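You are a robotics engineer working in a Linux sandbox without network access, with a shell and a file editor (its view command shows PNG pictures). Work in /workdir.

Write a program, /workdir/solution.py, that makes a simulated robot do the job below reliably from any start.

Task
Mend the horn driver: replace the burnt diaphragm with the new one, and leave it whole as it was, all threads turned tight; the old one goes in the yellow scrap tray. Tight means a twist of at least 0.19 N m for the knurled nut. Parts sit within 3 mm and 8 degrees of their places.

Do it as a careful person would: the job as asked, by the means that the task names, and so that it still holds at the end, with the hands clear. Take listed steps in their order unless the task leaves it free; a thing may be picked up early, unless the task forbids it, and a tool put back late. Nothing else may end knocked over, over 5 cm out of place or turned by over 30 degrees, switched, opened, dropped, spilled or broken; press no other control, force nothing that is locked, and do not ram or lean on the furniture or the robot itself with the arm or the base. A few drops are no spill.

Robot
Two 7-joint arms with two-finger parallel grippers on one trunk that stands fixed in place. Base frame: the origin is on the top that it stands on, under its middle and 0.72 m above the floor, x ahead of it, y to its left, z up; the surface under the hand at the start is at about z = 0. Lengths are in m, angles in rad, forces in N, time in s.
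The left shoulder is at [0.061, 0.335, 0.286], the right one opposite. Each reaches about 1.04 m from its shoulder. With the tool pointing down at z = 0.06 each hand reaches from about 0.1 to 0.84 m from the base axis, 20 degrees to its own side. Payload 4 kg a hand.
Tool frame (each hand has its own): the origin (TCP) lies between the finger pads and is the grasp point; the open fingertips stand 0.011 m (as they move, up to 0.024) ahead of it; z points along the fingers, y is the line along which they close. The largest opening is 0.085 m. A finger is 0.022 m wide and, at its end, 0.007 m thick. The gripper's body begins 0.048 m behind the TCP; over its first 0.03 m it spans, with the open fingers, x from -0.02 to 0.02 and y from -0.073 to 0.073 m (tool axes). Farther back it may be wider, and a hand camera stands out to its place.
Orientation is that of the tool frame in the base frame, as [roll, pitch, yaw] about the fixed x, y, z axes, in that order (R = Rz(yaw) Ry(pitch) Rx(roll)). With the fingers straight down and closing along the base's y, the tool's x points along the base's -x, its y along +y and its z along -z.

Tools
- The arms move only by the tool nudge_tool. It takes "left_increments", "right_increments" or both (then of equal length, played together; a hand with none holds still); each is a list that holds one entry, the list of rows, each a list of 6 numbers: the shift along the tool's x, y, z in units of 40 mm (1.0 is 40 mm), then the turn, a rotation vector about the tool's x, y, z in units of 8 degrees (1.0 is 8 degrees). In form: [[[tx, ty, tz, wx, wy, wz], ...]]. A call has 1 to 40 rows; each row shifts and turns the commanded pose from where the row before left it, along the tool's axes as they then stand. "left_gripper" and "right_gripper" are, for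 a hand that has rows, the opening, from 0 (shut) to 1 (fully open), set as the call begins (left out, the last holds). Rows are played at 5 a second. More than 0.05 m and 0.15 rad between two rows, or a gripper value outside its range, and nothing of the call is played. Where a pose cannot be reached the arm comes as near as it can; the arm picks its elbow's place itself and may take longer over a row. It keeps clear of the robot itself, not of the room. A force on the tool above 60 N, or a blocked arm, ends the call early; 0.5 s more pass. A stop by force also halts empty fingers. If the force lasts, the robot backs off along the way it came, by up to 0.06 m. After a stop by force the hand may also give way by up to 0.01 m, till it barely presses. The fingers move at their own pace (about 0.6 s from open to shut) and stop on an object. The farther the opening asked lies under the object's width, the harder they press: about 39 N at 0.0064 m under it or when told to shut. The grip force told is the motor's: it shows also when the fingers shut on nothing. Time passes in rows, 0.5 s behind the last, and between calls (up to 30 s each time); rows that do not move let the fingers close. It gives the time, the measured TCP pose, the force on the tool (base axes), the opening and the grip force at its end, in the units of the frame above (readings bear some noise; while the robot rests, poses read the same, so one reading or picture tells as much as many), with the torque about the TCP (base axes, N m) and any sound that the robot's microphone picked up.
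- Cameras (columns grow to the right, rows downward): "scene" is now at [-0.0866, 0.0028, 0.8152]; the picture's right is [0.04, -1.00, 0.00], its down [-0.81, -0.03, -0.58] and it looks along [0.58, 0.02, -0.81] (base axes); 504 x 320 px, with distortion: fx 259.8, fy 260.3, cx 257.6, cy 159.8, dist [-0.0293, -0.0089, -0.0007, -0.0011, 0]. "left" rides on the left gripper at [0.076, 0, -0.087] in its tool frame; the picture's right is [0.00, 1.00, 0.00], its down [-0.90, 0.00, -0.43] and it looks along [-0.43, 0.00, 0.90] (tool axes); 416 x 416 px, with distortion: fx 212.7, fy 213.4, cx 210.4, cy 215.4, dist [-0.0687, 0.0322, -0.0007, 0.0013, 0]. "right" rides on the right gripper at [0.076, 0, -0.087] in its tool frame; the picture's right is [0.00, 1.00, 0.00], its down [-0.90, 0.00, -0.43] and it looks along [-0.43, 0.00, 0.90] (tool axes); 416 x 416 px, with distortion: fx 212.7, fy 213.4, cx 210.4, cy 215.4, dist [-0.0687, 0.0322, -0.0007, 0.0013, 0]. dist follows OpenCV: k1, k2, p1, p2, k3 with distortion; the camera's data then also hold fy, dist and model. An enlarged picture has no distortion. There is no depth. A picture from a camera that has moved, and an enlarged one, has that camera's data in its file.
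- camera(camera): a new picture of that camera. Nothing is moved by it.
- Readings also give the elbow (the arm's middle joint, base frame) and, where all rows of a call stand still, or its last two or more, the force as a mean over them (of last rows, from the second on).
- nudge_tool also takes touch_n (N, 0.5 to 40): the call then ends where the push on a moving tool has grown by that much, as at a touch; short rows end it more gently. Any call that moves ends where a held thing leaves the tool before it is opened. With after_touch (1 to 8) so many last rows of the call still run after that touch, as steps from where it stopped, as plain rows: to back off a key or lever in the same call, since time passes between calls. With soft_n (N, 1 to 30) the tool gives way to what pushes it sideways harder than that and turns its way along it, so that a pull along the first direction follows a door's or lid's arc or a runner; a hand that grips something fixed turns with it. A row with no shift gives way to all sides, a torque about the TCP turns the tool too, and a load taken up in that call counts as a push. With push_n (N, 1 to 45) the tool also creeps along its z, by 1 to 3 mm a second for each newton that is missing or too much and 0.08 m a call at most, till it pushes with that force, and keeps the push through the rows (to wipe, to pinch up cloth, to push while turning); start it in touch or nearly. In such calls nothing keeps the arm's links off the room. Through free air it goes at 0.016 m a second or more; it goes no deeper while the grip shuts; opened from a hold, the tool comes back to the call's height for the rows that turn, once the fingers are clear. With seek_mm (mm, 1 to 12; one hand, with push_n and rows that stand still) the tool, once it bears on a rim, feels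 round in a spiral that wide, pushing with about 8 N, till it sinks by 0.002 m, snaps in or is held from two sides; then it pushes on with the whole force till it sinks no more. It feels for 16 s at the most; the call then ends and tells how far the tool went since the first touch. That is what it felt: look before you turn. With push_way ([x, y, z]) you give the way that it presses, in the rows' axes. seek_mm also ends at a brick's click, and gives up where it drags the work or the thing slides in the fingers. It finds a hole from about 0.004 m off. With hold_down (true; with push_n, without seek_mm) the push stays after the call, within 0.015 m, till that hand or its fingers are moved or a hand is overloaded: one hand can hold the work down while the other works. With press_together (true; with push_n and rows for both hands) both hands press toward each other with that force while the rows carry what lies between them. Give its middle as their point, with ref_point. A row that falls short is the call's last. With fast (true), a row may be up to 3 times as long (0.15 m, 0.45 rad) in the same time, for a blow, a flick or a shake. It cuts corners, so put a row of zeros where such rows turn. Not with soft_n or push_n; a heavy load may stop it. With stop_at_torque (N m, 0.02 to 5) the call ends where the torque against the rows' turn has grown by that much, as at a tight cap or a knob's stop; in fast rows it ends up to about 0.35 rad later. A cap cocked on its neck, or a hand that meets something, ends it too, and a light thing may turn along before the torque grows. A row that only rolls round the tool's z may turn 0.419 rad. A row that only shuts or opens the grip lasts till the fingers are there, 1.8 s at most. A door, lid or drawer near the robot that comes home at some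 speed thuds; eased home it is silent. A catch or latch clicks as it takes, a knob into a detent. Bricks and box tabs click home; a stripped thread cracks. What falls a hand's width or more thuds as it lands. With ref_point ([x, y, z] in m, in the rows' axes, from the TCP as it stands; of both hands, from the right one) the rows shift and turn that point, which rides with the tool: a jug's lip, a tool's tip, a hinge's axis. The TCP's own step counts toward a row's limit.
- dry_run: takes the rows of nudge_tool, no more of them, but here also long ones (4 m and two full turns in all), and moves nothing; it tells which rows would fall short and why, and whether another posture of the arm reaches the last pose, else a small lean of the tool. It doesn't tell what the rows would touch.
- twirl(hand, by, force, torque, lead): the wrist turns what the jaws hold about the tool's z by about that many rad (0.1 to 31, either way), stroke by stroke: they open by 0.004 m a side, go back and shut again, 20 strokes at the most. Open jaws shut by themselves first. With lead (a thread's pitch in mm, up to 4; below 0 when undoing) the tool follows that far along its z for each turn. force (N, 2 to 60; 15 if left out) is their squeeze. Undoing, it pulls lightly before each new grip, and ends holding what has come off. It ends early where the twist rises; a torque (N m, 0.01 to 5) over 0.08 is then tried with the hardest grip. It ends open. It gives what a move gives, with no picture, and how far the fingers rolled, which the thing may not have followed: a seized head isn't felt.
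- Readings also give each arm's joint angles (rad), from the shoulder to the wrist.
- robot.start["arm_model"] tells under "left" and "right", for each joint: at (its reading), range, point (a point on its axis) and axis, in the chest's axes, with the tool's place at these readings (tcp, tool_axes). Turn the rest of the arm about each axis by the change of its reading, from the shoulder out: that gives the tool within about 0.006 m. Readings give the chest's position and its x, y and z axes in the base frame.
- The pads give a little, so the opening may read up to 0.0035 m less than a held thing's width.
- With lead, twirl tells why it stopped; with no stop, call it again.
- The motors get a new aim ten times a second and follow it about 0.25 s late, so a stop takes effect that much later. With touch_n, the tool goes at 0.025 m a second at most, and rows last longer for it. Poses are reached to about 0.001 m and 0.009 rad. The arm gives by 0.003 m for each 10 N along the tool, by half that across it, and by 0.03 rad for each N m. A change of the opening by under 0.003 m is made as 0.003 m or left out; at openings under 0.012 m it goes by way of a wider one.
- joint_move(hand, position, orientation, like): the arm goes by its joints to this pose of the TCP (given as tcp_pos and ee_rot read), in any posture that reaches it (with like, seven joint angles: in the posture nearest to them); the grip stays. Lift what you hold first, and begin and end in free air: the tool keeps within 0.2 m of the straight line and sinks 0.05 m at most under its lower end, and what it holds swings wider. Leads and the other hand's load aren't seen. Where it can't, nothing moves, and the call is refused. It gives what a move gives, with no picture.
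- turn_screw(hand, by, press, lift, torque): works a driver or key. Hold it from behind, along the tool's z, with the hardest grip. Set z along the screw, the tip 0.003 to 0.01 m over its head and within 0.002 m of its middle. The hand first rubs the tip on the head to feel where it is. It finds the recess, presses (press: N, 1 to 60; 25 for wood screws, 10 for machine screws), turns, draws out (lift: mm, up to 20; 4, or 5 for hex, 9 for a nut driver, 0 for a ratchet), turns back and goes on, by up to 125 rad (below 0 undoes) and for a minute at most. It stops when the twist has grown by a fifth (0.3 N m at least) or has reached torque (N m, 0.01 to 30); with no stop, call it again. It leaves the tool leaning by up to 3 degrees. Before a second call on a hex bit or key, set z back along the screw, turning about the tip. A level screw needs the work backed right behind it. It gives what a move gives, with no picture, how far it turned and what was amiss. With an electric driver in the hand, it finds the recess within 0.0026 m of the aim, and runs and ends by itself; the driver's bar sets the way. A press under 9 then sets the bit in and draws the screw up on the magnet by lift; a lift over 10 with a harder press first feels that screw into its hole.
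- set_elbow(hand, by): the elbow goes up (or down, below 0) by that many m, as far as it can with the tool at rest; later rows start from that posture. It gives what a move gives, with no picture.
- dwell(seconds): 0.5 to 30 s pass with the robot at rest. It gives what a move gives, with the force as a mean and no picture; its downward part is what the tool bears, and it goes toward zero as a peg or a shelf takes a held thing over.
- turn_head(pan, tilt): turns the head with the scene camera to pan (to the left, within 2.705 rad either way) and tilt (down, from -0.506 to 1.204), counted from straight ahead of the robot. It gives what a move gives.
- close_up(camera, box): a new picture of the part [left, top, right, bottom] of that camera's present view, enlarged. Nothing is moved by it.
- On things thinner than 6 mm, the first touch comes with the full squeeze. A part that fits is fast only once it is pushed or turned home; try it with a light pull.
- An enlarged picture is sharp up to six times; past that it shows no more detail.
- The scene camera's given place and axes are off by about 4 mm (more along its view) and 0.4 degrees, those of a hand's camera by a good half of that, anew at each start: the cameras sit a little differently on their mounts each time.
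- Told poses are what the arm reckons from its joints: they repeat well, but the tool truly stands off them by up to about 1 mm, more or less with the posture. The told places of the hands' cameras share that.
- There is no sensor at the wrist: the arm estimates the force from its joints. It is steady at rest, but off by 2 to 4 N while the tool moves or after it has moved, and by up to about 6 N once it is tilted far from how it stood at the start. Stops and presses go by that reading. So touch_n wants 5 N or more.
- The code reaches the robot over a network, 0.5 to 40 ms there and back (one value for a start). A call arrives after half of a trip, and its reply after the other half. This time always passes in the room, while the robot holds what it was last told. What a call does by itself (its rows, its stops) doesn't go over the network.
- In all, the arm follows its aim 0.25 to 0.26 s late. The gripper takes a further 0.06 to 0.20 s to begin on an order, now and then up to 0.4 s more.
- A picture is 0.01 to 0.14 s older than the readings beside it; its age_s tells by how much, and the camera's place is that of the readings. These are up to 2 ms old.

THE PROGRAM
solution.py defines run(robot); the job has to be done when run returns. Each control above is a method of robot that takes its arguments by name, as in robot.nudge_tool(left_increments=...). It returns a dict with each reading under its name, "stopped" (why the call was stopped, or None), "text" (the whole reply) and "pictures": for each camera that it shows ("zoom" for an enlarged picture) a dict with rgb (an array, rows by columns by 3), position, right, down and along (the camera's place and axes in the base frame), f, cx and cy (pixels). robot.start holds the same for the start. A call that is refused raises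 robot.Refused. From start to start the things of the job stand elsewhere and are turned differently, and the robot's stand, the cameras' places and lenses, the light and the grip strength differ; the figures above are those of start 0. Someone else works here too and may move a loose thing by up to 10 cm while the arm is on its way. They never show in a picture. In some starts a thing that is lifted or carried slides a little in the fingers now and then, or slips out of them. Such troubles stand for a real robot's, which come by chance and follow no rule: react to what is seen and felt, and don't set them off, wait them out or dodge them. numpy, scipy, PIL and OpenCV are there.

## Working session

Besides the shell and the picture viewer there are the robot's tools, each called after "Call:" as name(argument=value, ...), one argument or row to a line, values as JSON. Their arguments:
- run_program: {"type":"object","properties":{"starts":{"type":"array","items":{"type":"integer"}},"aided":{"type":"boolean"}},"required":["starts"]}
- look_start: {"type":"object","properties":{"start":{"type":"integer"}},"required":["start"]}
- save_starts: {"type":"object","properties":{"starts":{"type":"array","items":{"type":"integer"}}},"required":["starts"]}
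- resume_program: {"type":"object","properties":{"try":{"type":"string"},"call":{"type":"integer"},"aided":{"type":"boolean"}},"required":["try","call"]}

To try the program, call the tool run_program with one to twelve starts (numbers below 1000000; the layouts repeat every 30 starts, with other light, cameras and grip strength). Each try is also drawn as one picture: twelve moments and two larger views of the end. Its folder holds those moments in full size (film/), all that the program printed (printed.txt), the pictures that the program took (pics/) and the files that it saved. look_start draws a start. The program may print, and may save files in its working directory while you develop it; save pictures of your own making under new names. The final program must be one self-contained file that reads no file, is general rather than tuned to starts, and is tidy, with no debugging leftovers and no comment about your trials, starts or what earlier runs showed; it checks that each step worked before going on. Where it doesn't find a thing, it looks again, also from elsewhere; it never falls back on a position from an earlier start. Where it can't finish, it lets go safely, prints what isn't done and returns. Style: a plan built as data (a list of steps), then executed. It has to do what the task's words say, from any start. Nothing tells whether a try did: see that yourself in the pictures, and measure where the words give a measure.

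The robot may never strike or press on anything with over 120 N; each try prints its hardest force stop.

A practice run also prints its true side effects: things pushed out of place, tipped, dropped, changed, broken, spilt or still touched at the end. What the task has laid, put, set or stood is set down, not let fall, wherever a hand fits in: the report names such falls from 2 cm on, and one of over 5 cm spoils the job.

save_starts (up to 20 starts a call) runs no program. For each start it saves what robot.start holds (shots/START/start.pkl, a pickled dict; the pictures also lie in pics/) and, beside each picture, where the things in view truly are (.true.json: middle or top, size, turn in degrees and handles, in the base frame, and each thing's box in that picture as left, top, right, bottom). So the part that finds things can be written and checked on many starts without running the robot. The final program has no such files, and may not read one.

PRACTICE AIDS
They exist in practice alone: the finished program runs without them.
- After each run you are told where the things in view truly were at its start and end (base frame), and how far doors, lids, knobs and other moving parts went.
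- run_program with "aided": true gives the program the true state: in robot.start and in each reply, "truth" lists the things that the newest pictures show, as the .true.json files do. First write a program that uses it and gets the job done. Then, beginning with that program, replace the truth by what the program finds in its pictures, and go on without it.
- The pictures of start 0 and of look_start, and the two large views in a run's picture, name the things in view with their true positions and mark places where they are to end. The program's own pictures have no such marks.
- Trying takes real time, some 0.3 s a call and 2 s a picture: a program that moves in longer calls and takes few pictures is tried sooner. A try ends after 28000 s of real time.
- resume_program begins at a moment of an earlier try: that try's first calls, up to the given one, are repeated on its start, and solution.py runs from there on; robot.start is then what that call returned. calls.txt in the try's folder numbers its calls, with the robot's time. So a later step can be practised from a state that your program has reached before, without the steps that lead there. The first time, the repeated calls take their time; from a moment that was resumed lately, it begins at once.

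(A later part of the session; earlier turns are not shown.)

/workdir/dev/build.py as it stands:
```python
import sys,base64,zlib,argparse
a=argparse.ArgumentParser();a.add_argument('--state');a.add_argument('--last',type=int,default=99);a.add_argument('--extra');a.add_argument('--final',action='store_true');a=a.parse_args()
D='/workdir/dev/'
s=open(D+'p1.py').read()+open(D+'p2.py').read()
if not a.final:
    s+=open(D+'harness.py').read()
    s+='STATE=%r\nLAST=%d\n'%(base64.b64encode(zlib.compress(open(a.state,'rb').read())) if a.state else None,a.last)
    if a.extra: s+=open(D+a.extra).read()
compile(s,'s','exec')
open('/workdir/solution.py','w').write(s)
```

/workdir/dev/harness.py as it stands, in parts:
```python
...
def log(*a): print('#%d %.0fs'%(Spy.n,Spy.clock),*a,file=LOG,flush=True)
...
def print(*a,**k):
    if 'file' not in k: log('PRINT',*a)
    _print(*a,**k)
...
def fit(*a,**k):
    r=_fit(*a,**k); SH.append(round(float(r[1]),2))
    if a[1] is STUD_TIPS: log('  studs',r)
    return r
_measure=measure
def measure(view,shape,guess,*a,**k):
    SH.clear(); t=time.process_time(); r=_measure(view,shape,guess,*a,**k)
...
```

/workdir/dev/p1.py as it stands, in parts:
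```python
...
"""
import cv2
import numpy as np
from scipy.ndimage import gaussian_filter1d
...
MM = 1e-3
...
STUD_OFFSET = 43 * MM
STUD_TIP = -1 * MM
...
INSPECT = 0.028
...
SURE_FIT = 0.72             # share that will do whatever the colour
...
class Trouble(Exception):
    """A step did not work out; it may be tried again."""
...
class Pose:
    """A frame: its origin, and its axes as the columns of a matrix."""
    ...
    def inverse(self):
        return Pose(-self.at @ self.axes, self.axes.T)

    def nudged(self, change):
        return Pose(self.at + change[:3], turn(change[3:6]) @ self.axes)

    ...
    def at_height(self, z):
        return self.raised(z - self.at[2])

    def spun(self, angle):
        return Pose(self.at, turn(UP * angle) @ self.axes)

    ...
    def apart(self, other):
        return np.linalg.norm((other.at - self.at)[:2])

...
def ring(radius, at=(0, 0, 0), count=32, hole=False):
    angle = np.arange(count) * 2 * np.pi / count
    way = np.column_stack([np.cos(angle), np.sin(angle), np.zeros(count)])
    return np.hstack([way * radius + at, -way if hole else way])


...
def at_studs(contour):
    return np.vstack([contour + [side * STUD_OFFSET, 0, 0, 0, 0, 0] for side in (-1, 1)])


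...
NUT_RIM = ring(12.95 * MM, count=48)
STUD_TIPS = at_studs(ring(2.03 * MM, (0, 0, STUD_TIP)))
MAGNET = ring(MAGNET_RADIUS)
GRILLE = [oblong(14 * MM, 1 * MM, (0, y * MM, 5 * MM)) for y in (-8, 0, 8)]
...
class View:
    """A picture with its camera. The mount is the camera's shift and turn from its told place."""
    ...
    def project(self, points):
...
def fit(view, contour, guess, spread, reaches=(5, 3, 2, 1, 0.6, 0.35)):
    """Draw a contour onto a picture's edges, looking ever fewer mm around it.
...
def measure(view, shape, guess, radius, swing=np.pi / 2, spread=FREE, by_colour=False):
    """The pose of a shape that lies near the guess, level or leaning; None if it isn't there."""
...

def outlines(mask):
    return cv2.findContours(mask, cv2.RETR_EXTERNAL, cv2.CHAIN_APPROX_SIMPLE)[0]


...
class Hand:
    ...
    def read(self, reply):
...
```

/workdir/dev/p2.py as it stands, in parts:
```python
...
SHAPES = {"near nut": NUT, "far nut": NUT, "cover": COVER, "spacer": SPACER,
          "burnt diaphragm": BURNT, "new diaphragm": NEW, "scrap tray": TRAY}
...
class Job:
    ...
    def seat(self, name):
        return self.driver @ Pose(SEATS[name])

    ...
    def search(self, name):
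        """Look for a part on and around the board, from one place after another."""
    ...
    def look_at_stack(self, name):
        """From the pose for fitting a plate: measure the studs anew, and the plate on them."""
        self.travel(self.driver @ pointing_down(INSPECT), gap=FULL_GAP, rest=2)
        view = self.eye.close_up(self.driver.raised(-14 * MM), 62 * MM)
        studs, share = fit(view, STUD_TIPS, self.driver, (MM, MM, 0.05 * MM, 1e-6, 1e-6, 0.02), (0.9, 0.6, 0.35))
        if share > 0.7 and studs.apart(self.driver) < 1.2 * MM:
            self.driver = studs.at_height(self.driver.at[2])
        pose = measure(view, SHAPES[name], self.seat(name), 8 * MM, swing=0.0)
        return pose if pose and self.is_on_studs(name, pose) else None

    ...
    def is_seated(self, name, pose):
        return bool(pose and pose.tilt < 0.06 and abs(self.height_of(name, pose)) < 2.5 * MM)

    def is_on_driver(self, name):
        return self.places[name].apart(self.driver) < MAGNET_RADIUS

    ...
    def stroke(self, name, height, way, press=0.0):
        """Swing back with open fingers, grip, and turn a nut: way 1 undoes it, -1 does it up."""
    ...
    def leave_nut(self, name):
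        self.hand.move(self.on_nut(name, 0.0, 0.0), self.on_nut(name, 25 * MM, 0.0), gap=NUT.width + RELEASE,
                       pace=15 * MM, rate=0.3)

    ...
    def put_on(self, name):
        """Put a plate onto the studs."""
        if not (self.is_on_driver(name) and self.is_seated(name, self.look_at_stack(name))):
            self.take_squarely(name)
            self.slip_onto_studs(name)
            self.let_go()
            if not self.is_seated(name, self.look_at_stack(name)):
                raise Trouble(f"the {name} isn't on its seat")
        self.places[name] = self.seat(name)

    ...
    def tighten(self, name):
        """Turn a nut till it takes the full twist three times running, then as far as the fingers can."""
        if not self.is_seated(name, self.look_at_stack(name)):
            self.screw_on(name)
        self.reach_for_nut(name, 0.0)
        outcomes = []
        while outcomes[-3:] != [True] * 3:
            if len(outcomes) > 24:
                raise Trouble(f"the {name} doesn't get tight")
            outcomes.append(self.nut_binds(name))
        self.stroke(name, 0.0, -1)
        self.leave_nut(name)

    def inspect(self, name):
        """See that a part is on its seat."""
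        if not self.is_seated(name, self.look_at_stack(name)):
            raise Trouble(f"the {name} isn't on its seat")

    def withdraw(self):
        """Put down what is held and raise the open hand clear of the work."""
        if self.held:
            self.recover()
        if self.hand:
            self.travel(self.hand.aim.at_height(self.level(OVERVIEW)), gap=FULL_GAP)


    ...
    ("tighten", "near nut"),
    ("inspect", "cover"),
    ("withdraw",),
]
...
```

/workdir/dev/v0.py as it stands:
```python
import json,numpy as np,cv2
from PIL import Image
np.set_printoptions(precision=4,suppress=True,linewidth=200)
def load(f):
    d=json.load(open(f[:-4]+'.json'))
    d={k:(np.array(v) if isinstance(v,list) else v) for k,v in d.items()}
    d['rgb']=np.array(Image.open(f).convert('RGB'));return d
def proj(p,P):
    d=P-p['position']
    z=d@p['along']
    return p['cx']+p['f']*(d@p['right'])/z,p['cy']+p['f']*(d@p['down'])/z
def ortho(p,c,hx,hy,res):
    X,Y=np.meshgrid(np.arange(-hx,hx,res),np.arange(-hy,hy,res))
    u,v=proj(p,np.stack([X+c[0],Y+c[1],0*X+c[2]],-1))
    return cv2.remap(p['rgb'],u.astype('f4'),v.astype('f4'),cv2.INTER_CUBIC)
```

Call:
resume_program(
  try="011_start4",
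  call=288,
  aided=true,
)

```text
start 4: the program ran to its end; ended at 816 s after 218 calls; force stops 0; side effects: none; picture: runs/016_start4/film.png
truly, at the start (base frame, m): diaphragm middle [0.227, 0.13, 0.019], turned 45.0 degrees; fibre spacer middle [0.23, -0.015, 0.064], turned -90.0 degrees; driver cover middle [0.23, -0.015, 0.081], turned -90.0 degrees; knurled nut middle [0.23, 0.028, 0.083], turned -90.0 degrees; knurled nut middle [0.23, -0.058, 0.083], turned -90.0 degrees; burnt diaphragm middle [0.23, -0.015, 0.059], turned -90.0 degrees; yellow scrap tray top [0.338, -0.14, 0.016], turned -90.0 degrees; scrap tray middle [0.338, -0.14, 0.024], turned -90.0 degrees; driver leaflet middle [0.586, -0.071, 0.133], turned -89.0 degrees; yellow duster middle [0.401, -0.411, 0.017], its own corners [[0.402, -0.505, 0.001], [0.387, -0.399, 0.001], [0.468, -0.315, 0.001], [0.467, -0.492, 0.001]], 30% lying open; teal t-shirt middle [0.462, 0.362, 0.026], its own corners (two of the hem, then the upper outer ends) [[0.568, 0.31, 0.002], [0.474, 0.405, 0.002], [0.471, 0.374, 0.006], [0.506, 0.273, 0.001]], the middle of its top edge [0.396, 0.377, 0.004], 22% lying open; driver magnet middle [0.23, -0.015, 0.051], turned -90.0 degrees; driver job board middle [0.26, -0.015, 0.006], turned -90.0 degrees
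truly, at the end (base frame, m): diaphragm middle [0.23, -0.016, 0.059], turned 90.0 degrees; fibre spacer middle [0.229, -0.016, 0.064], turned -90.0 degrees; driver cover middle [0.229, -0.016, 0.081], turned -90.0 degrees; knurled nut middle [0.23, 0.027, 0.083], turned -80.0 degrees; knurled nut middle [0.229, -0.059, 0.083], turned -71.0 degrees; burnt diaphragm middle [0.338, -0.141, 0.023], turned -90.0 degrees; yellow scrap tray top [0.338, -0.14, 0.016], turned -90.0 degrees; driver magnet middle [0.229, -0.016, 0.051], turned -90.0 degrees; driver job board middle [0.26, -0.015, 0.006], turned -90.0 degrees; scrap tray middle [0.338, -0.14, 0.024], turned -90.0 degrees; driver leaflet middle [0.586, -0.071, 0.133], turned -89.0 degrees; teal t-shirt middle [0.462, 0.362, 0.026], its own corners (two of the hem, then the upper outer ends) [[0.568, 0.31, 0.002], [0.474, 0.405, 0.002], [0.471, 0.374, 0.006], [0.506, 0.273, 0.001]], the middle of its top edge [0.396, 0.377, 0.004], 22% lying open; yellow duster middle [0.401, -0.411, 0.017], its own corners [[0.402, -0.505, 0.001], [0.387, -0.399, 0.001], [0.468, -0.315, 0.001], [0.467, -0.492, 0.001]], 30% lying open
inspect cover: the cover isn't on its seat
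inspect cover: the cover isn't on its seat
inspect cover: the cover isn't on its seat
inspect cover: the cover isn't on its seat
inspect cover: the cover isn't on its seat
FAILED inspect ['cover']
```

```bash
cd /workdir; grep -n 'measure\|STEP\|studs\|nut_binds\|torque' runs/016_start4/log.txt | sed -e 's/ q7.*//' | cut -c1-230; ls runs/016_start4/pics | tail -3
```

```text
1:#289 0s STEP screw_on ['far nut'] real 0
3:#291 457s   measure NUT (165.6 154.1 26.4 y-11.1 t-0.6,-0.0) -> (165.8 154.2 26.7 y-11.1 t-0.7,-0.1) [0.99] [([0.166, 0.154], [0.012, 0.026], -125.0, 0), ([0.346, 0.145], [0.012, 0.026], 20.0, 0)] cpu0.0
9:#296 465s   measure NUT (165.8 154.7 111.1 y-11.1 t-0.7,-0.1) -> (165.5 154.5 110.4 y-11.2 t0.2,-0.3) [0.59, 0.9] [([0.166, 0.155], [0.096, 0.111], -125.0, 0), ([0.346, 0.145], [0.012, 0.026], 20.0, 0)] cpu0.0
12:#298 468s   measure NUT (230.0 27.4 110.1 y60.0 t0.2,-0.1) -> (230.0 27.2 110.1 y60.0 t-0.0,-0.0) [0.89] [([0.23, 0.027], [0.096, 0.11], -53.0, 0), ([0.346, 0.145], [0.012, 0.026], 20.0, 0)] cpu0.0
20:#301 472s   slip_onto_studs far nut -> 0.006598402388453742 
95:#376 610s   studs ((229.5 -15.6 89.5 y90.1 t-0.0,0.0), np.float64(0.921875))
96:#376 610s   measure NUT (229.4 27.4 89.5 y90.1 t-0.0,0.0) -> (229.4 27.6 90.1 y90.1 t0.3,-0.5) [0.96] [([0.229, 0.027], [0.076, 0.09], -83.0, 0), ([0.346, 0.145], [0.012, 0.026], 20.0, 0)] cpu0.0
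98:#376 610s STEP screw_on ['near nut'] real 322
100:#378 613s   measure NUT (345.4 145.1 26.8 y123.9 t0.5,-0.2) -> (345.2 145.1 26.8 y123.9 t0.6,-0.2) [0.96] [([0.229, 0.027], [0.076, 0.09], -83.0, 0), ([0.346, 0.145], [0.012, 0.026], 20.0, 0)] cpu0.0
106:#383 621s   measure NUT (345.3 145.3 111.9 y123.9 t0.6,-0.2) -> (345.8 145.0 111.3 y123.6 t-0.2,0.0) [0.12, 0.27, 0.88] [([0.229, 0.027], [0.076, 0.09], -83.0, 0), ([0.346, 0.145], [0.097, 0.111], 20.0, 0)] cpu0.1
109:#385 624s   measure NUT (230.1 -59.3 109.9 y60.3 t-0.1,-0.1) -> (230.5 -59.0 109.6 y60.3 t-0.1,-0.1) [0.84] [([0.229, 0.027], [0.076, 0.09], -83.0, 0), ([0.23, -0.059], [0.096, 0.11], -44.0, 0)] cpu0.0
120:#391 630s   slip_onto_studs near nut -> 0.006032697429366473 
189:#460 758s   studs ((229.4 -15.9 89.5 y89.8 t-0.0,0.0), np.float64(0.9375))
190:#460 758s   measure NUT (229.3 -58.9 89.5 y89.8 t-0.0,0.0) -> (229.3 -58.7 89.7 y89.8 t-0.3,0.2) [0.99] [([0.229, 0.027], [0.076, 0.09], -80.0, 0), ([0.229, -0.059], [0.076, 0.09], -70.0, 0)] cpu0.0
192:#460 758s STEP tighten ['far nut'] real 632
194:#462 759s   studs ((229.4 -15.9 89.5 y89.9 t-0.0,0.0), np.float64(0.90625))
195:#462 759s   measure NUT (229.5 27.1 89.5 y89.9 t-0.0,0.0) -> (229.5 27.3 89.9 y89.9 t0.3,0.4) [0.99] [([0.229, 0.027], [0.076, 0.09], -80.0, 0), ([0.229, -0.059], [0.076, 0.09], -70.0, 0)] cpu0.0
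201:#467 767s   ! ['stopped in row 4 (right hand): the torque grew by the amount asked; the commanded pose is now the measured one']
202:#467 767s     play 12 None {'stop_at_torque': 0.28} False (229.3 27.8 102.5 y111.6 t-0.1,-0.2) gap25.2 [ 0.2 -0.5 -0.6] [ 0.09 -0.18  0.05] F41.8 stopped in row 4 (right hand): the torque grew by the amount asked; th
203:#467 767s   nut_binds far nut -> True 
206:#470 771s   ! ['stopped in row 4 (right hand): the torque grew by the amount asked; the commanded pose is now the measured one']
207:#470 771s     play 12 None {'stop_at_torque': 0.28} False (229.7 27.4 102.6 y110.8 t-0.0,-0.1) gap25.5 [-2.2 -0.6 -1.7] [ 0.11 -0.38  0.06] F41.8 stopped in row 4 (right hand): the torque grew by the amount asked; th
208:#470 771s   nut_binds far nut -> True 
211:#473 775s   ! ['stopped in row 3 (right hand): the torque grew by the amount asked; the commanded pose is now the measured one']
212:#473 775s     play 12 None {'stop_at_torque': 0.28} False (229.7 27.4 102.6 y114.6 t0.0,-0.1) gap25.2 [-1.7 -0.9 -0.2] [ 0.02 -0.4   0.05] F41.3 stopped in row 3 (right hand): the torque grew by the amount asked; th
213:#473 775s   nut_binds far nut -> True 
218:#476 780s STEP tighten ['near nut'] real 680
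220:#478 782s   studs ((229.1 -15.8 89.5 y89.8 t-0.0,0.0), np.float64(1.0))
221:#478 782s   measure NUT (229.0 -58.8 89.5 y89.8 t-0.0,0.0) -> (229.0 -58.6 89.7 y89.8 t-0.1,0.1) [1.0] [([0.23, 0.027], [0.076, 0.09], -80.0, 0), ([0.229, -0.059], [0.076, 0.09], -70.0, 0)] cpu0.0
227:#483 790s   ! ['stopped in row 2 (right hand): the torque grew by the amount asked; the commanded pose is now the measured one']
228:#483 790s     play 12 None {'stop_at_torque': 0.28} False (229.1 -58.5 103.3 y122.2 t-0.1,0.0) gap25.2 [-1.3 -1.  -1. ] [ 0.03 -0.28  0.01] F42.7 stopped in row 2 (right hand): the torque grew by the amount asked; th
229:#483 790s   nut_binds near nut -> True 
232:#486 794s   ! ['stopped in row 2 (right hand): the torque grew by the amount asked; the commanded pose is now the measured one']
233:#486 794s     play 12 None {'stop_at_torque': 0.28} False (228.8 -58.3 102.2 y121.4 t0.0,0.1) gap25.2 [-1.1 -0.4 -0.9] [ 0.08 -0.15  0.18] F43.2 stopped in row 2 (right hand): the torque grew by the amount asked; th
234:#486 794s   nut_binds near nut -> True 
237:#489 797s   ! ['stopped in row 2 (right hand): the torque grew by the amount asked; the commanded pose is now the measured one']
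238:#489 797s     play 12 None {'stop_at_torque': 0.28} False (229.3 -59.1 103.3 y122.9 t0.1,0.2) gap25.2 [-0.8 -0.2 -0.2] [-0.13 -0.23 -0.16] F43.4 stopped in row 2 (right hand): the torque grew by the amount asked; th
239:#489 797s   nut_binds near nut -> True 
244:#492 802s STEP inspect ['cover'] real 725
246:#494 804s   studs ((229.3 -15.8 89.5 y89.7 t-0.0,0.0), np.float64(0.984375))
247:#494 804s   measure COVER (229.3 -15.8 75.5 y89.7 t-0.0,0.0) -> None [0.48, 0.23, 0.31, 0.39, 0.44] [([0.229, -0.016], [0.068, 0.095], -90.0, 0)] cpu0.1
251:#497 807s   studs ((229.5 -16.0 89.5 y89.7 t-0.0,0.0), np.float64(1.0))
252:#497 807s   measure COVER (229.5 -16.0 75.5 y89.7 t-0.0,0.0) -> None [0.43, 0.3, 0.23, 0.19, 0.39, 0.41] [([0.229, -0.016], [0.068, 0.095], -90.0, 0)] cpu0.2
256:#500 810s   studs ((229.4 -15.7 89.5 y89.7 t-0.0,0.0), np.float64(0.984375))
257:#500 810s   measure COVER (229.4 -15.7 75.5 y89.7 t-0.0,0.0) -> None [0.48, 0.29, 0.3, 0.37, 0.36] [([0.229, -0.016], [0.068, 0.095], -90.0, 0)] cpu0.1
261:#503 813s   studs ((229.1 -15.6 89.5 y89.7 t-0.0,0.0), np.float64(0.953125))
262:#503 813s   measure COVER (229.1 -15.6 75.5 y89.7 t-0.0,0.0) -> None [0.47, 0.3, 0.3, 0.17, 0.41, 0.45] [([0.229, -0.016], [0.068, 0.095], -90.0, 0)] cpu0.2
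266:#506 816s   studs ((229.2 -15.6 89.5 y89.7 t-0.0,0.0), np.float64(0.9375))
267:#506 816s   measure COVER (229.2 -15.6 75.5 y89.7 t-0.0,0.0) -> None [0.46, 0.19, 0.27, 0.17, 0.42, 0.41] [([0.229, -0.016], [0.068, 0.095], -90.0, 0)] cpu0.1
561_zoom.png
564_zoom.json
564_zoom.png
```

```bash
cd /workdir; for r in runs/009_* runs/01[01]_*; do echo -n "$r: "; grep '  studs' $r/log.txt | python3 -c "
import sys,re
import numpy as np
P=[]
for l in sys.stdin:
    m=re.search(r'\(\(([-\d.]+) ([-\d.]+) ([-\d.]+) y([-\d.]+).*\(([\d.]+)\)',l); P.append([float(x) for x in m.groups()])
P=np.array(P)
if len(P): print(' '.join('%.2f'%s for s in P[:,4]),'| step',np.round(np.linalg.norm(np.diff(P[:,:2],axis=0),axis=1).max(),1) if len(P)>1 else '', 'yaw',np.round(np.ptp(P[:,3]),1))
else: print()
"; done; grep -n 'studs\|STEP' runs/011_start2/log.txt | cut -c1-100 | head -30; ls runs/011_start2/pics | head -100 | tr '\n' ' '
```

```text
runs/009_start1: 
runs/009_start10: 
runs/009_start11: 
runs/009_start12: 
runs/009_start2: 
runs/009_start3: 
runs/009_start4: 
runs/009_start5: 
runs/009_start6: 
runs/009_start7: 
runs/009_start8: 
runs/009_start9: 
runs/010_start10: 1.00 1.00 0.97 0.80 0.97 | step 0.4 yaw 0.3
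runs/010_start11: 0.97 0.91 0.88 0.95 | step 0.5 yaw 0.3
runs/010_start14: 1.00 1.00 1.00 1.00 1.00 | step 0.3 yaw 0.2
runs/010_start2: 1.00 | step  yaw 0.0
runs/010_start24: 0.91 0.97 1.00 0.86 | step 0.7 yaw 0.1
runs/010_start5: 1.00 1.00 1.00 1.00 1.00 | step 0.4 yaw 0.2
runs/011_start12: 1.00 1.00 0.91 0.94 0.89 0.92 0.95 0.94 | step 0.5 yaw 0.3
runs/011_start14: 1.00 1.00 1.00 1.00 1.00 | step 0.5 yaw 0.2
runs/011_start2: 1.00 0.94 1.00 0.98 1.00 | step 0.7 yaw 0.2
runs/011_start24: 0.95 0.95 0.95 0.98 0.92 | step 0.4 yaw 0.2
runs/011_start4: 0.94 0.92 0.75 0.72 0.80 0.77 0.69 0.84 | step 0.6 yaw 0.7
runs/011_start5: 1.00 1.00 1.00 1.00 1.00 | step 0.6 yaw 0.2
1:#0 0s STEP survey [] real 0
14:#18 10s STEP calibrate [] real 21
31:#30 30s STEP lay_aside ['near nut'] real 42
34:#32 33s   studs ((515.8 -70.5 89.6 y-0.2 t0.0,-0.0), np.float64(1.0))
123:#113 174s STEP lay_aside ['far nut'] real 319
126:#115 177s   studs ((515.7 -70.5 89.6 y0.0 t0.0,-0.0), np.float64(0.9375))
215:#196 321s STEP lay_aside ['cover'] real 644
218:#198 324s   studs ((516.0 -71.1 89.6 y-0.1 t0.0,-0.0), np.float64(1.0))
238:#210 342s STEP lay_aside ['spacer'] real 669
241:#212 346s   studs ((516.2 -71.3 89.6 y-0.1 t0.0,-0.0), np.float64(0.984375))
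261:#224 362s STEP scrap ['burnt diaphragm'] real 690
264:#228 368s   studs ((516.1 -71.0 89.6 y-0.1 t0.0,-0.0), np.float64(1.0))
000_left.json 000_left.png 000_right.json 000_right.png 000_scene.json 000_scene.png 003_scene.json 003_scene.png 004_zoom.json 004_zoom.png 005_zoom.json 005_zoom.png 006_zoom.json 006_zoom.png 007_zoom.json 007_zoom.png 008_zoom.json 008_zoom.png 009_zoom.json 009_zoom.png 010_zoom.json 010_zoom.png 011_zoom.json 011_zoom.png 012_zoom.json 012_zoom.png 015_right.json 015_right.png 017_right.json 017_right.png 018_zoom.json 018_zoom.png 019_zoom.json 019_zoom.png 022_zoom.json 022_zoom.png 024_zoom.json 024_zoom.png 027_zoom.json 027_zoom.png 029_zoom.json 029_zoom.png 036_zoom.json 036_zoom.png 130_zoom.json 130_zoom.png 133_zoom.json 133_zoom.png 138_zoom.json 138_zoom.png 141_zoom.json 141_zoom.png 225_zoom.json 225_zoom.png 227_zoom.json 227_zoom.png 232_zoom.json 232_zoom.png 234_zoom.json 234_zoom.png 240_zoom.json 240_zoom.png 242_zoom.json 242_zoom.png 247_zoom.json 247_zoom.png 250_zoom.json 250_zoom.png 255_zoom.json 255_zoom.png 257_zoom.json 257_zoom.png 262_zoom.json 262_zoom.png 265_right.json 265_right.png 267_zoom.json 267_zoom.png 272_zoom.json 272_zoom.png 274_zoom.json 274_zoom.png 280_zoom.json 280_zoom.png 282_right.json 282_right.png 284_right.json 284_right.png 286_right.json 286_right.png 289_zoom.json 289_zoom.png 291_right.json 291_right.png 293_right.json 293_right.png 296_right.json 296_right.png 299_zoom.json 299_zoom.png 
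```

```bash
cd /workdir/dev; cat lib1.py t7.py; cat ../runs/011_start4/pics/036_zoom.json | head -c 600; echo; head -50 ../runs/011_start4/calls.txt | tail -22 | cut -c1-150
```

```text
import time
class Arm2(Arm):
    def __init__(s,robot,side):
        super().__init__(robot,side); s.sync()
    def sync(s): s.cp=s.p; s.cR=s.R
    @property
    def cpsi(s): return np.arctan2(s.cR[1,0],s.cR[0,0])
    def mv(s,p=None,R=None,gap=None,step=0.035,turn=0.13,wait=False,dpsi=None,hold=0,**kw):
        p0,R0=s.cp,s.cR
        p=p0 if p is None else np.array(p,float); R=R0 if R is None else R
        w0=np.array([0,0,dpsi or 0.]); w1=Rot.from_matrix(R@(Rot.from_rotvec(w0).as_matrix()@R0).T).as_rotvec()
        n=int(max(1,np.ceil(np.linalg.norm(p-p0)/step),np.ceil((np.linalg.norm(w0)+np.linalg.norm(w1))/turn)))
        rows=[np.zeros(6)] if wait else [];pa,Ra=p0,R0
        for i in range(1,n+1):
            t=i/n;pb=p0+(p-p0)*t;Rb=Rot.from_rotvec(w1*t).as_matrix()@Rot.from_rotvec(w0*t).as_matrix()@R0
            rows.append(np.r_[Ra.T@(pb-pa)/0.04,Rot.from_matrix(Ra.T@Rb).as_rotvec()/np.radians(8)]);pa,Ra=pb,Rb
        rows=[np.where(abs(r)<1e-9,0,r) for r in rows]+[np.zeros(6)]*hold
        s.rows(rows,gap,**kw); s.cp,s.cR=p,R
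        if s.r['stopped']: s.sync()
    def b(s,tag): print(tag,s.r['clock'],s.p*1000,'err',(s.p-s.cp)*1000,s.g('ee_rot'),s.g('ft_force'),s.g('wrist_torque'),s.g('finger_gap'),s.g('finger_force'),s.r['stopped'],[l for l in s.r['text'].split('\n') if not l.startswith(('left','right','chest','head','clock'))])
def shoot(robot,P,half,names=None,full=True):
    r=robot.camera(camera='right');p=r['pictures']['right']
    if names: truth(r,names)
    for Q,h in zip(P,half):
        w=h*p['f']/((np.array(Q)-p['position'])@p['along'])
        try: zoom(robot,'right',p,Q,max(w,35))
        except robot.Refused as e: print('refused',e)
import pickle,glob,json,time
exec(open('p1.py').read()+open('p2.py').read())
from v0 import load
Pose.__repr__=lambda s:'(%.0f %.0f y%.0f)'%(*(s.at[:2]*1000),np.degrees(s.yaw))
np.set_printoptions(precision=0,suppress=True)
for R in sorted(glob.glob('../runs/009_*')+glob.glob('../runs/010_*')):
    d=pickle.load(open(R+'/state_01.pkl','rb')); drv=Pose(*d['job']['driver'][1:])
    f=sorted(glob.glob(R+'/pics/*_right.png')+glob.glob(R+'/pics/*_left.png'))[3]
    m=measure_mat(View(load(f),d['mount']),drv.raised(MAT)); print(R[-7:],m.min(0)[:2]*1000,m.max(0)[:2]*1000,end='; ')
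print()
class Rb: pass
for s in range(30):
    T=[json.load(open(f)) for f in glob.glob(f'../shots/{s}/pics/*.true.json')]
    T=sum([t if isinstance(t,list) else t[[k for k in t if isinstance(t[k],list)][0]] for t in T],[])
    g=lambda n:[t for t in T if t['name']==n][0]
    P=lambda n,z:Pose((*g(n)['centre'][:2],z)).spun(np.radians(g(n)['yaw']))
    r=Rb(); r.start=pickle.load(open(f'../shots/{s}/start.pkl','rb'))
    j=Job(r); j.hand=Hand(r,'right'); j.driver=Pose((.23,-.015,.09)).spun(-np.pi/2) if s in (4,11,13,15,24,25,29) else Pose((.515,-.07,.09)); j.mat=oblong(.198,.123,(0,.03,0))
    j.places={n:j.seat(n) for n in SEATS}; j.places['new diaphragm']=P('diaphragm',.02); j.places['scrap tray']=j.driver@Pose((.125,.1075,-.054))
    out=[]; t=time.time()
    def rm(n):
        sh=SHAPES[n]; return round(1000*j.room(n,(j.places[n]@pointing_down(fingertips(sh.width)-sh.thickness))(gripper_outline(sh.width))))
    for n in ('near nut','far nut','cover','spacer'):
        try: j.places[n]=j.free_spot(n); out.append((j.places[n],rm(n)))
        except Trouble: out.append('NONE')
    print(s,j.places['new diaphragm'],rm('new diaphragm'),out,round(time.time()-t,1))

29 37.9 s nudge_tool
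30 39.1 s nudge_tool
31 41.0 s nudge_tool
32 42.8 s nudge_tool
33 44.5 s nudge_tool
34 46.3 s nudge_tool
35 48.3 s nudge_tool
36 50.0 s nudge_tool
37 51.7 s nudge_tool
38 53.4 s nudge_tool
39 55.1 s nudge_tool
40 57.0 s nudge_tool
41 58.9 s nudge_tool
42 60.8 s nudge_tool
43 62.7 s nudge_tool
44 64.6 s nudge_tool
45 66.5 s nudge_tool
46 68.2 s nudge_tool
47 70.2 s nudge_tool
48 71.9 s nudge_tool
49 74.2 s nudge_tool
50 76.0 s nudge_toolcat: ../runs/011_start4/pics/036_zoom.json: No such file or directory
```

```bash
cd /workdir/dev && python3 - <<'E'
s=open('p1.py').read()
s=s.replace('''STUD_TIPS = at_studs(ring(2.03 * MM, (0, 0, STUD_TIP)))
''','''STUD_END = ring(2.03 * MM, (0, 0, STUD_TIP))
''')
s=s.replace('''def outlines(mask):''','''def measure_studs(view, guess):
    """The driver's pose from the ends of its studs, which may have crept some mm; None if unseen."""
    def draw_in(contour, start):
        return fit(view, contour, start, (MM, MM, 0.05 * MM, 1e-6, 1e-6, 0.02), (0.9, 0.6, 0.35))

    pose, share = draw_in(at_studs(STUD_END), guess)
    if share < SURE_FIT:
        steps = np.arange(-4, 5) * 1.2 * MM
        near, far = (max((draw_in(STUD_END, guess @ Pose((side * STUD_OFFSET + x, y, 0)))
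                          for x in steps for y in steps), key=lambda found: found[1])[0].at for side in (-1, 1))
        x, y, _ = far - near
        pose, share = draw_in(at_studs(STUD_END), Pose((near + far) / 2).spun(np.arctan2(y, x)))
    return pose.at_height(guess.at[2]) if share > 0.62 else None


def outlines(mask):''')
open('p1.py','w').write(s)
s=open('p2.py').read()
a=s.index('        studs, share = fit(view, STUD_TIPS');b=s.index('        pose = measure(view, SHAPES[name], self.seat(name), 8')
s=s[:a]+'        self.driver = measure_studs(view, self.driver) or self.driver\n'+s[b:]
a=s.index('    def inspect(self');b=s.index('    def withdraw')
s=s[:a]+s[b:]
s=s.replace('''    ("inspect", "cover"),\n''','')
s=s.replace('''        self.stroke(name, 0.0, -1)
        self.leave_nut(name)
''','''        self.stroke(name, 0.0, -1)
        self.leave_nut(name)
        self.check_seat(name)
''')
s=s.replace('''            if not self.is_seated(name, self.look_at_stack(name)):
                raise Trouble(f"the {name} isn't on its seat")
''','''            self.check_seat(name)
''').replace('''            if not self.is_seated(name, self.look_at_stack(name)):
                raise Trouble(f"the {name} hasn't run down its thread")
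''','''            self.check_seat(name)
''')
s=s.replace('''    def is_on_driver(self, name):''','''    def check_seat(self, name):
        if not self.is_seated(name, self.look_at_stack(name)):
            raise Trouble(f"the {name} isn't down on its seat")

    def is_on_driver(self, name):''')
open('p2.py','w').write(s)
s=open('harness.py').read()
s=s.replace("    if a[1] is STUD_TIPS: log('  studs',r)\n","")
s=s.replace("_measure=measure\n","""_ms=measure_studs
def measure_studs(view,guess):
    SH.clear(); r=_ms(view,guess); log('  studs',r,SH[0],SH[-1]); return r
_measure=measure
""")
open('harness.py','w').write(s)
E
cat > t8.py <<'E'
import pickle,glob,json,time
exec(open('p1.py').read()+open('p2.py').read())
from v0 import load
rng=np.random.default_rng(0)
for R in sorted(glob.glob('../runs/011_*')):
    d=pickle.load(open(R+'/state_02.pkl','rb')); drv=Pose(*d['job']['driver'][1:])
    out=[]
    for f in sorted(glob.glob(R+'/pics/*_zoom.png')):
        v=View(load(f),d['mount'])
        cam=drv.inverse()(v.told.at)
        if np.linalg.norm(cam-[.076,0,INSPECT+.087])>.006 or v.focal[0]>600: continue
        a=measure_studs(v,drv)
        g=drv.nudged(np.r_[rng.uniform(-3,3,2)*MM,0,0,0,rng.uniform(-.03,.03)])
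        t=time.time(); b=measure_studs(v,g)
        out.append('-' if not a else 'X' if not b else '%.2f'%(a.apart(b)*1000))
    print(R[-7:],out,'%.1f'%(time.time()-t))
E
python3 t8.py
```

```text
start12 ['0.75', '0.00', '0.00', '0.01', '-', '0.34', '-', '0.00', '0.01', '-', '0.00', '-', '0.00', '-', '0.02'] 0.5
start14 ['0.00', '0.00', '0.00', '0.39', '-', '0.00', '-', '0.00', '-'] 0.6
_start2 ['0.00', '0.00', '0.00', '0.00', '-', '0.01', '-', '0.00', '-'] 0.8
start24 ['0.00', '0.00', '0.00', '0.00', '-', '0.28', '-', '0.01', '-'] 0.6
_start4 ['0.00', '0.01', '0.00', '0.01', '-', '-', '-', 'X', '-', '-', '0.00', '-', '0.40', '-', '0.01'] 0.7
_start5 ['0.00', '0.00', 'X', '0.00', '-', '5.30', '-', '0.00', '-'] 0.6
```

```bash
cd /workdir/dev && cat > t8.py <<'E'
import pickle,glob,json,time
exec(open('p1.py').read()+open('p2.py').read())
from v0 import load
from PIL import Image
rng=np.random.default_rng(0)
_fit=fit;SH=[]
def fit(*a):
    r=_fit(*a);SH.append(r[1]);return r
T=[]
for R in sorted(glob.glob('../runs/011_*')):
    d=pickle.load(open(R+'/state_02.pkl','rb')); drv=Pose(*d['job']['driver'][1:])
    for f in sorted(glob.glob(R+'/pics/*_zoom.png')):
        v=View(load(f),d['mount'])
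        cam=drv.inverse()(v.told.at)
        if np.linalg.norm(cam-[.076,0,INSPECT+.087])>.006 or v.focal[0]>600: continue
        a=measure_studs(v,drv); sa=SH[-1]
        g=drv.nudged(np.r_[rng.uniform(-3,3,2)*MM,0,0,0,rng.uniform(-.03,.03)])
        b=measure_studs(v,g); sb=SH[-1]
        if a and (not b or a.apart(b)>.2*MM):
            print(f[-28:],'%.2f %.2f'%(sa,sb),b and round(a.apart(b)*1000,2))
            col=[]
            for side in (-1,1):
                c=v.project(a([side*STUD_OFFSET,0,0])); k=3; h=30
                M=np.array([[k,0,k*(h-c[0])],[0,k,k*(h-c[1])]]); im=np.uint8(cv2.warpAffine(v.rgb,M,(2*h*k,2*h*k),flags=cv2.INTER_CUBIC).clip(0,255))
                for p,cl in((a,(0,255,0)),(b,(255,0,0))):
                    if p:
                        for q in v.project(p(at_studs(STUD_END)[::2,:3])): cv2.circle(im,tuple(np.int32(M@[*q,1])),0,cl,2)
                col.append(im)
            T.append(np.vstack(col))
Image.fromarray(np.hstack(T)).save('/tmp/s.png')
E
python3 t8.py
```

```text
11_start12/pics/021_zoom.png 1.00 0.78 0.75
11_start12/pics/243_zoom.png 0.94 0.77 0.34
11_start14/pics/235_zoom.png 1.00 0.78 0.39
11_start24/pics/242_zoom.png 0.98 0.77 0.28
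011_start4/pics/262_zoom.png 0.78 0.48 None
011_start4/pics/316_zoom.png 0.81 0.67 0.4
011_start5/pics/135_zoom.png 1.00 0.22 None
011_start5/pics/240_zoom.png 1.00 0.64 5.3
```

View /tmp/s.png

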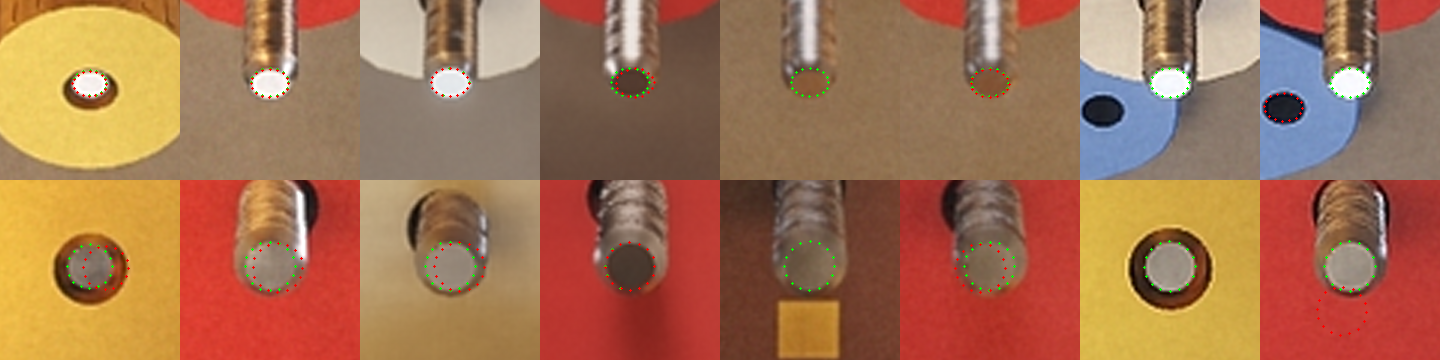

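```bash
cd /workdir/dev && python3 - <<'E'
s=open('p1.py').read()
s=s.replace('''STUD_END = ring(2.03 * MM, (0, 0, STUD_TIP))
''','''STUD_ENDS = at_studs(ring(2.03 * MM, (0, 0, STUD_TIP)))
''')
a=s.index('def measure_studs');b=s.index('def outlines')
s=s[:a]+'''def measure_studs(view, guess):
    """The driver's pose from the ends of its studs, which may have crept some mm; None if unseen."""
    best, best_share = None, 0.66
    for x, y, swing in sorted(product(range(-3, 4), repeat=3), key=np.linalg.norm):
        start = guess.nudged(np.array([x, y, 0, 0, 0, swing / STUD_OFFSET]) * MM)
        pose, share = fit(view, STUD_ENDS, start, (MM, MM, 0.05 * MM, 1e-6, 1e-6, 0.02), (0.9, 0.6, 0.35))
        if share > best_share:
            best, best_share = pose.at_height(guess.at[2]), share
        if share > 0.9:
            break
    return best


'''+s[b:]
s=s.replace('import cv2\n','from itertools import product\n\nimport cv2\n')
open('p1.py','w').write(s)
E
sed -i 's/at_studs(STUD_END)/STUD_ENDS/' t8.py; python3 t8.py; python3 build.py
```

```text
Traceback (most recent call last):
  File "/workdir/dev/t8.py", line 30, in <module>
    Image.fromarray(np.hstack(T)).save('/tmp/s.png')
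                    ~~~~~~~~~^^^
ValueError: need at least one array to concatenate
```

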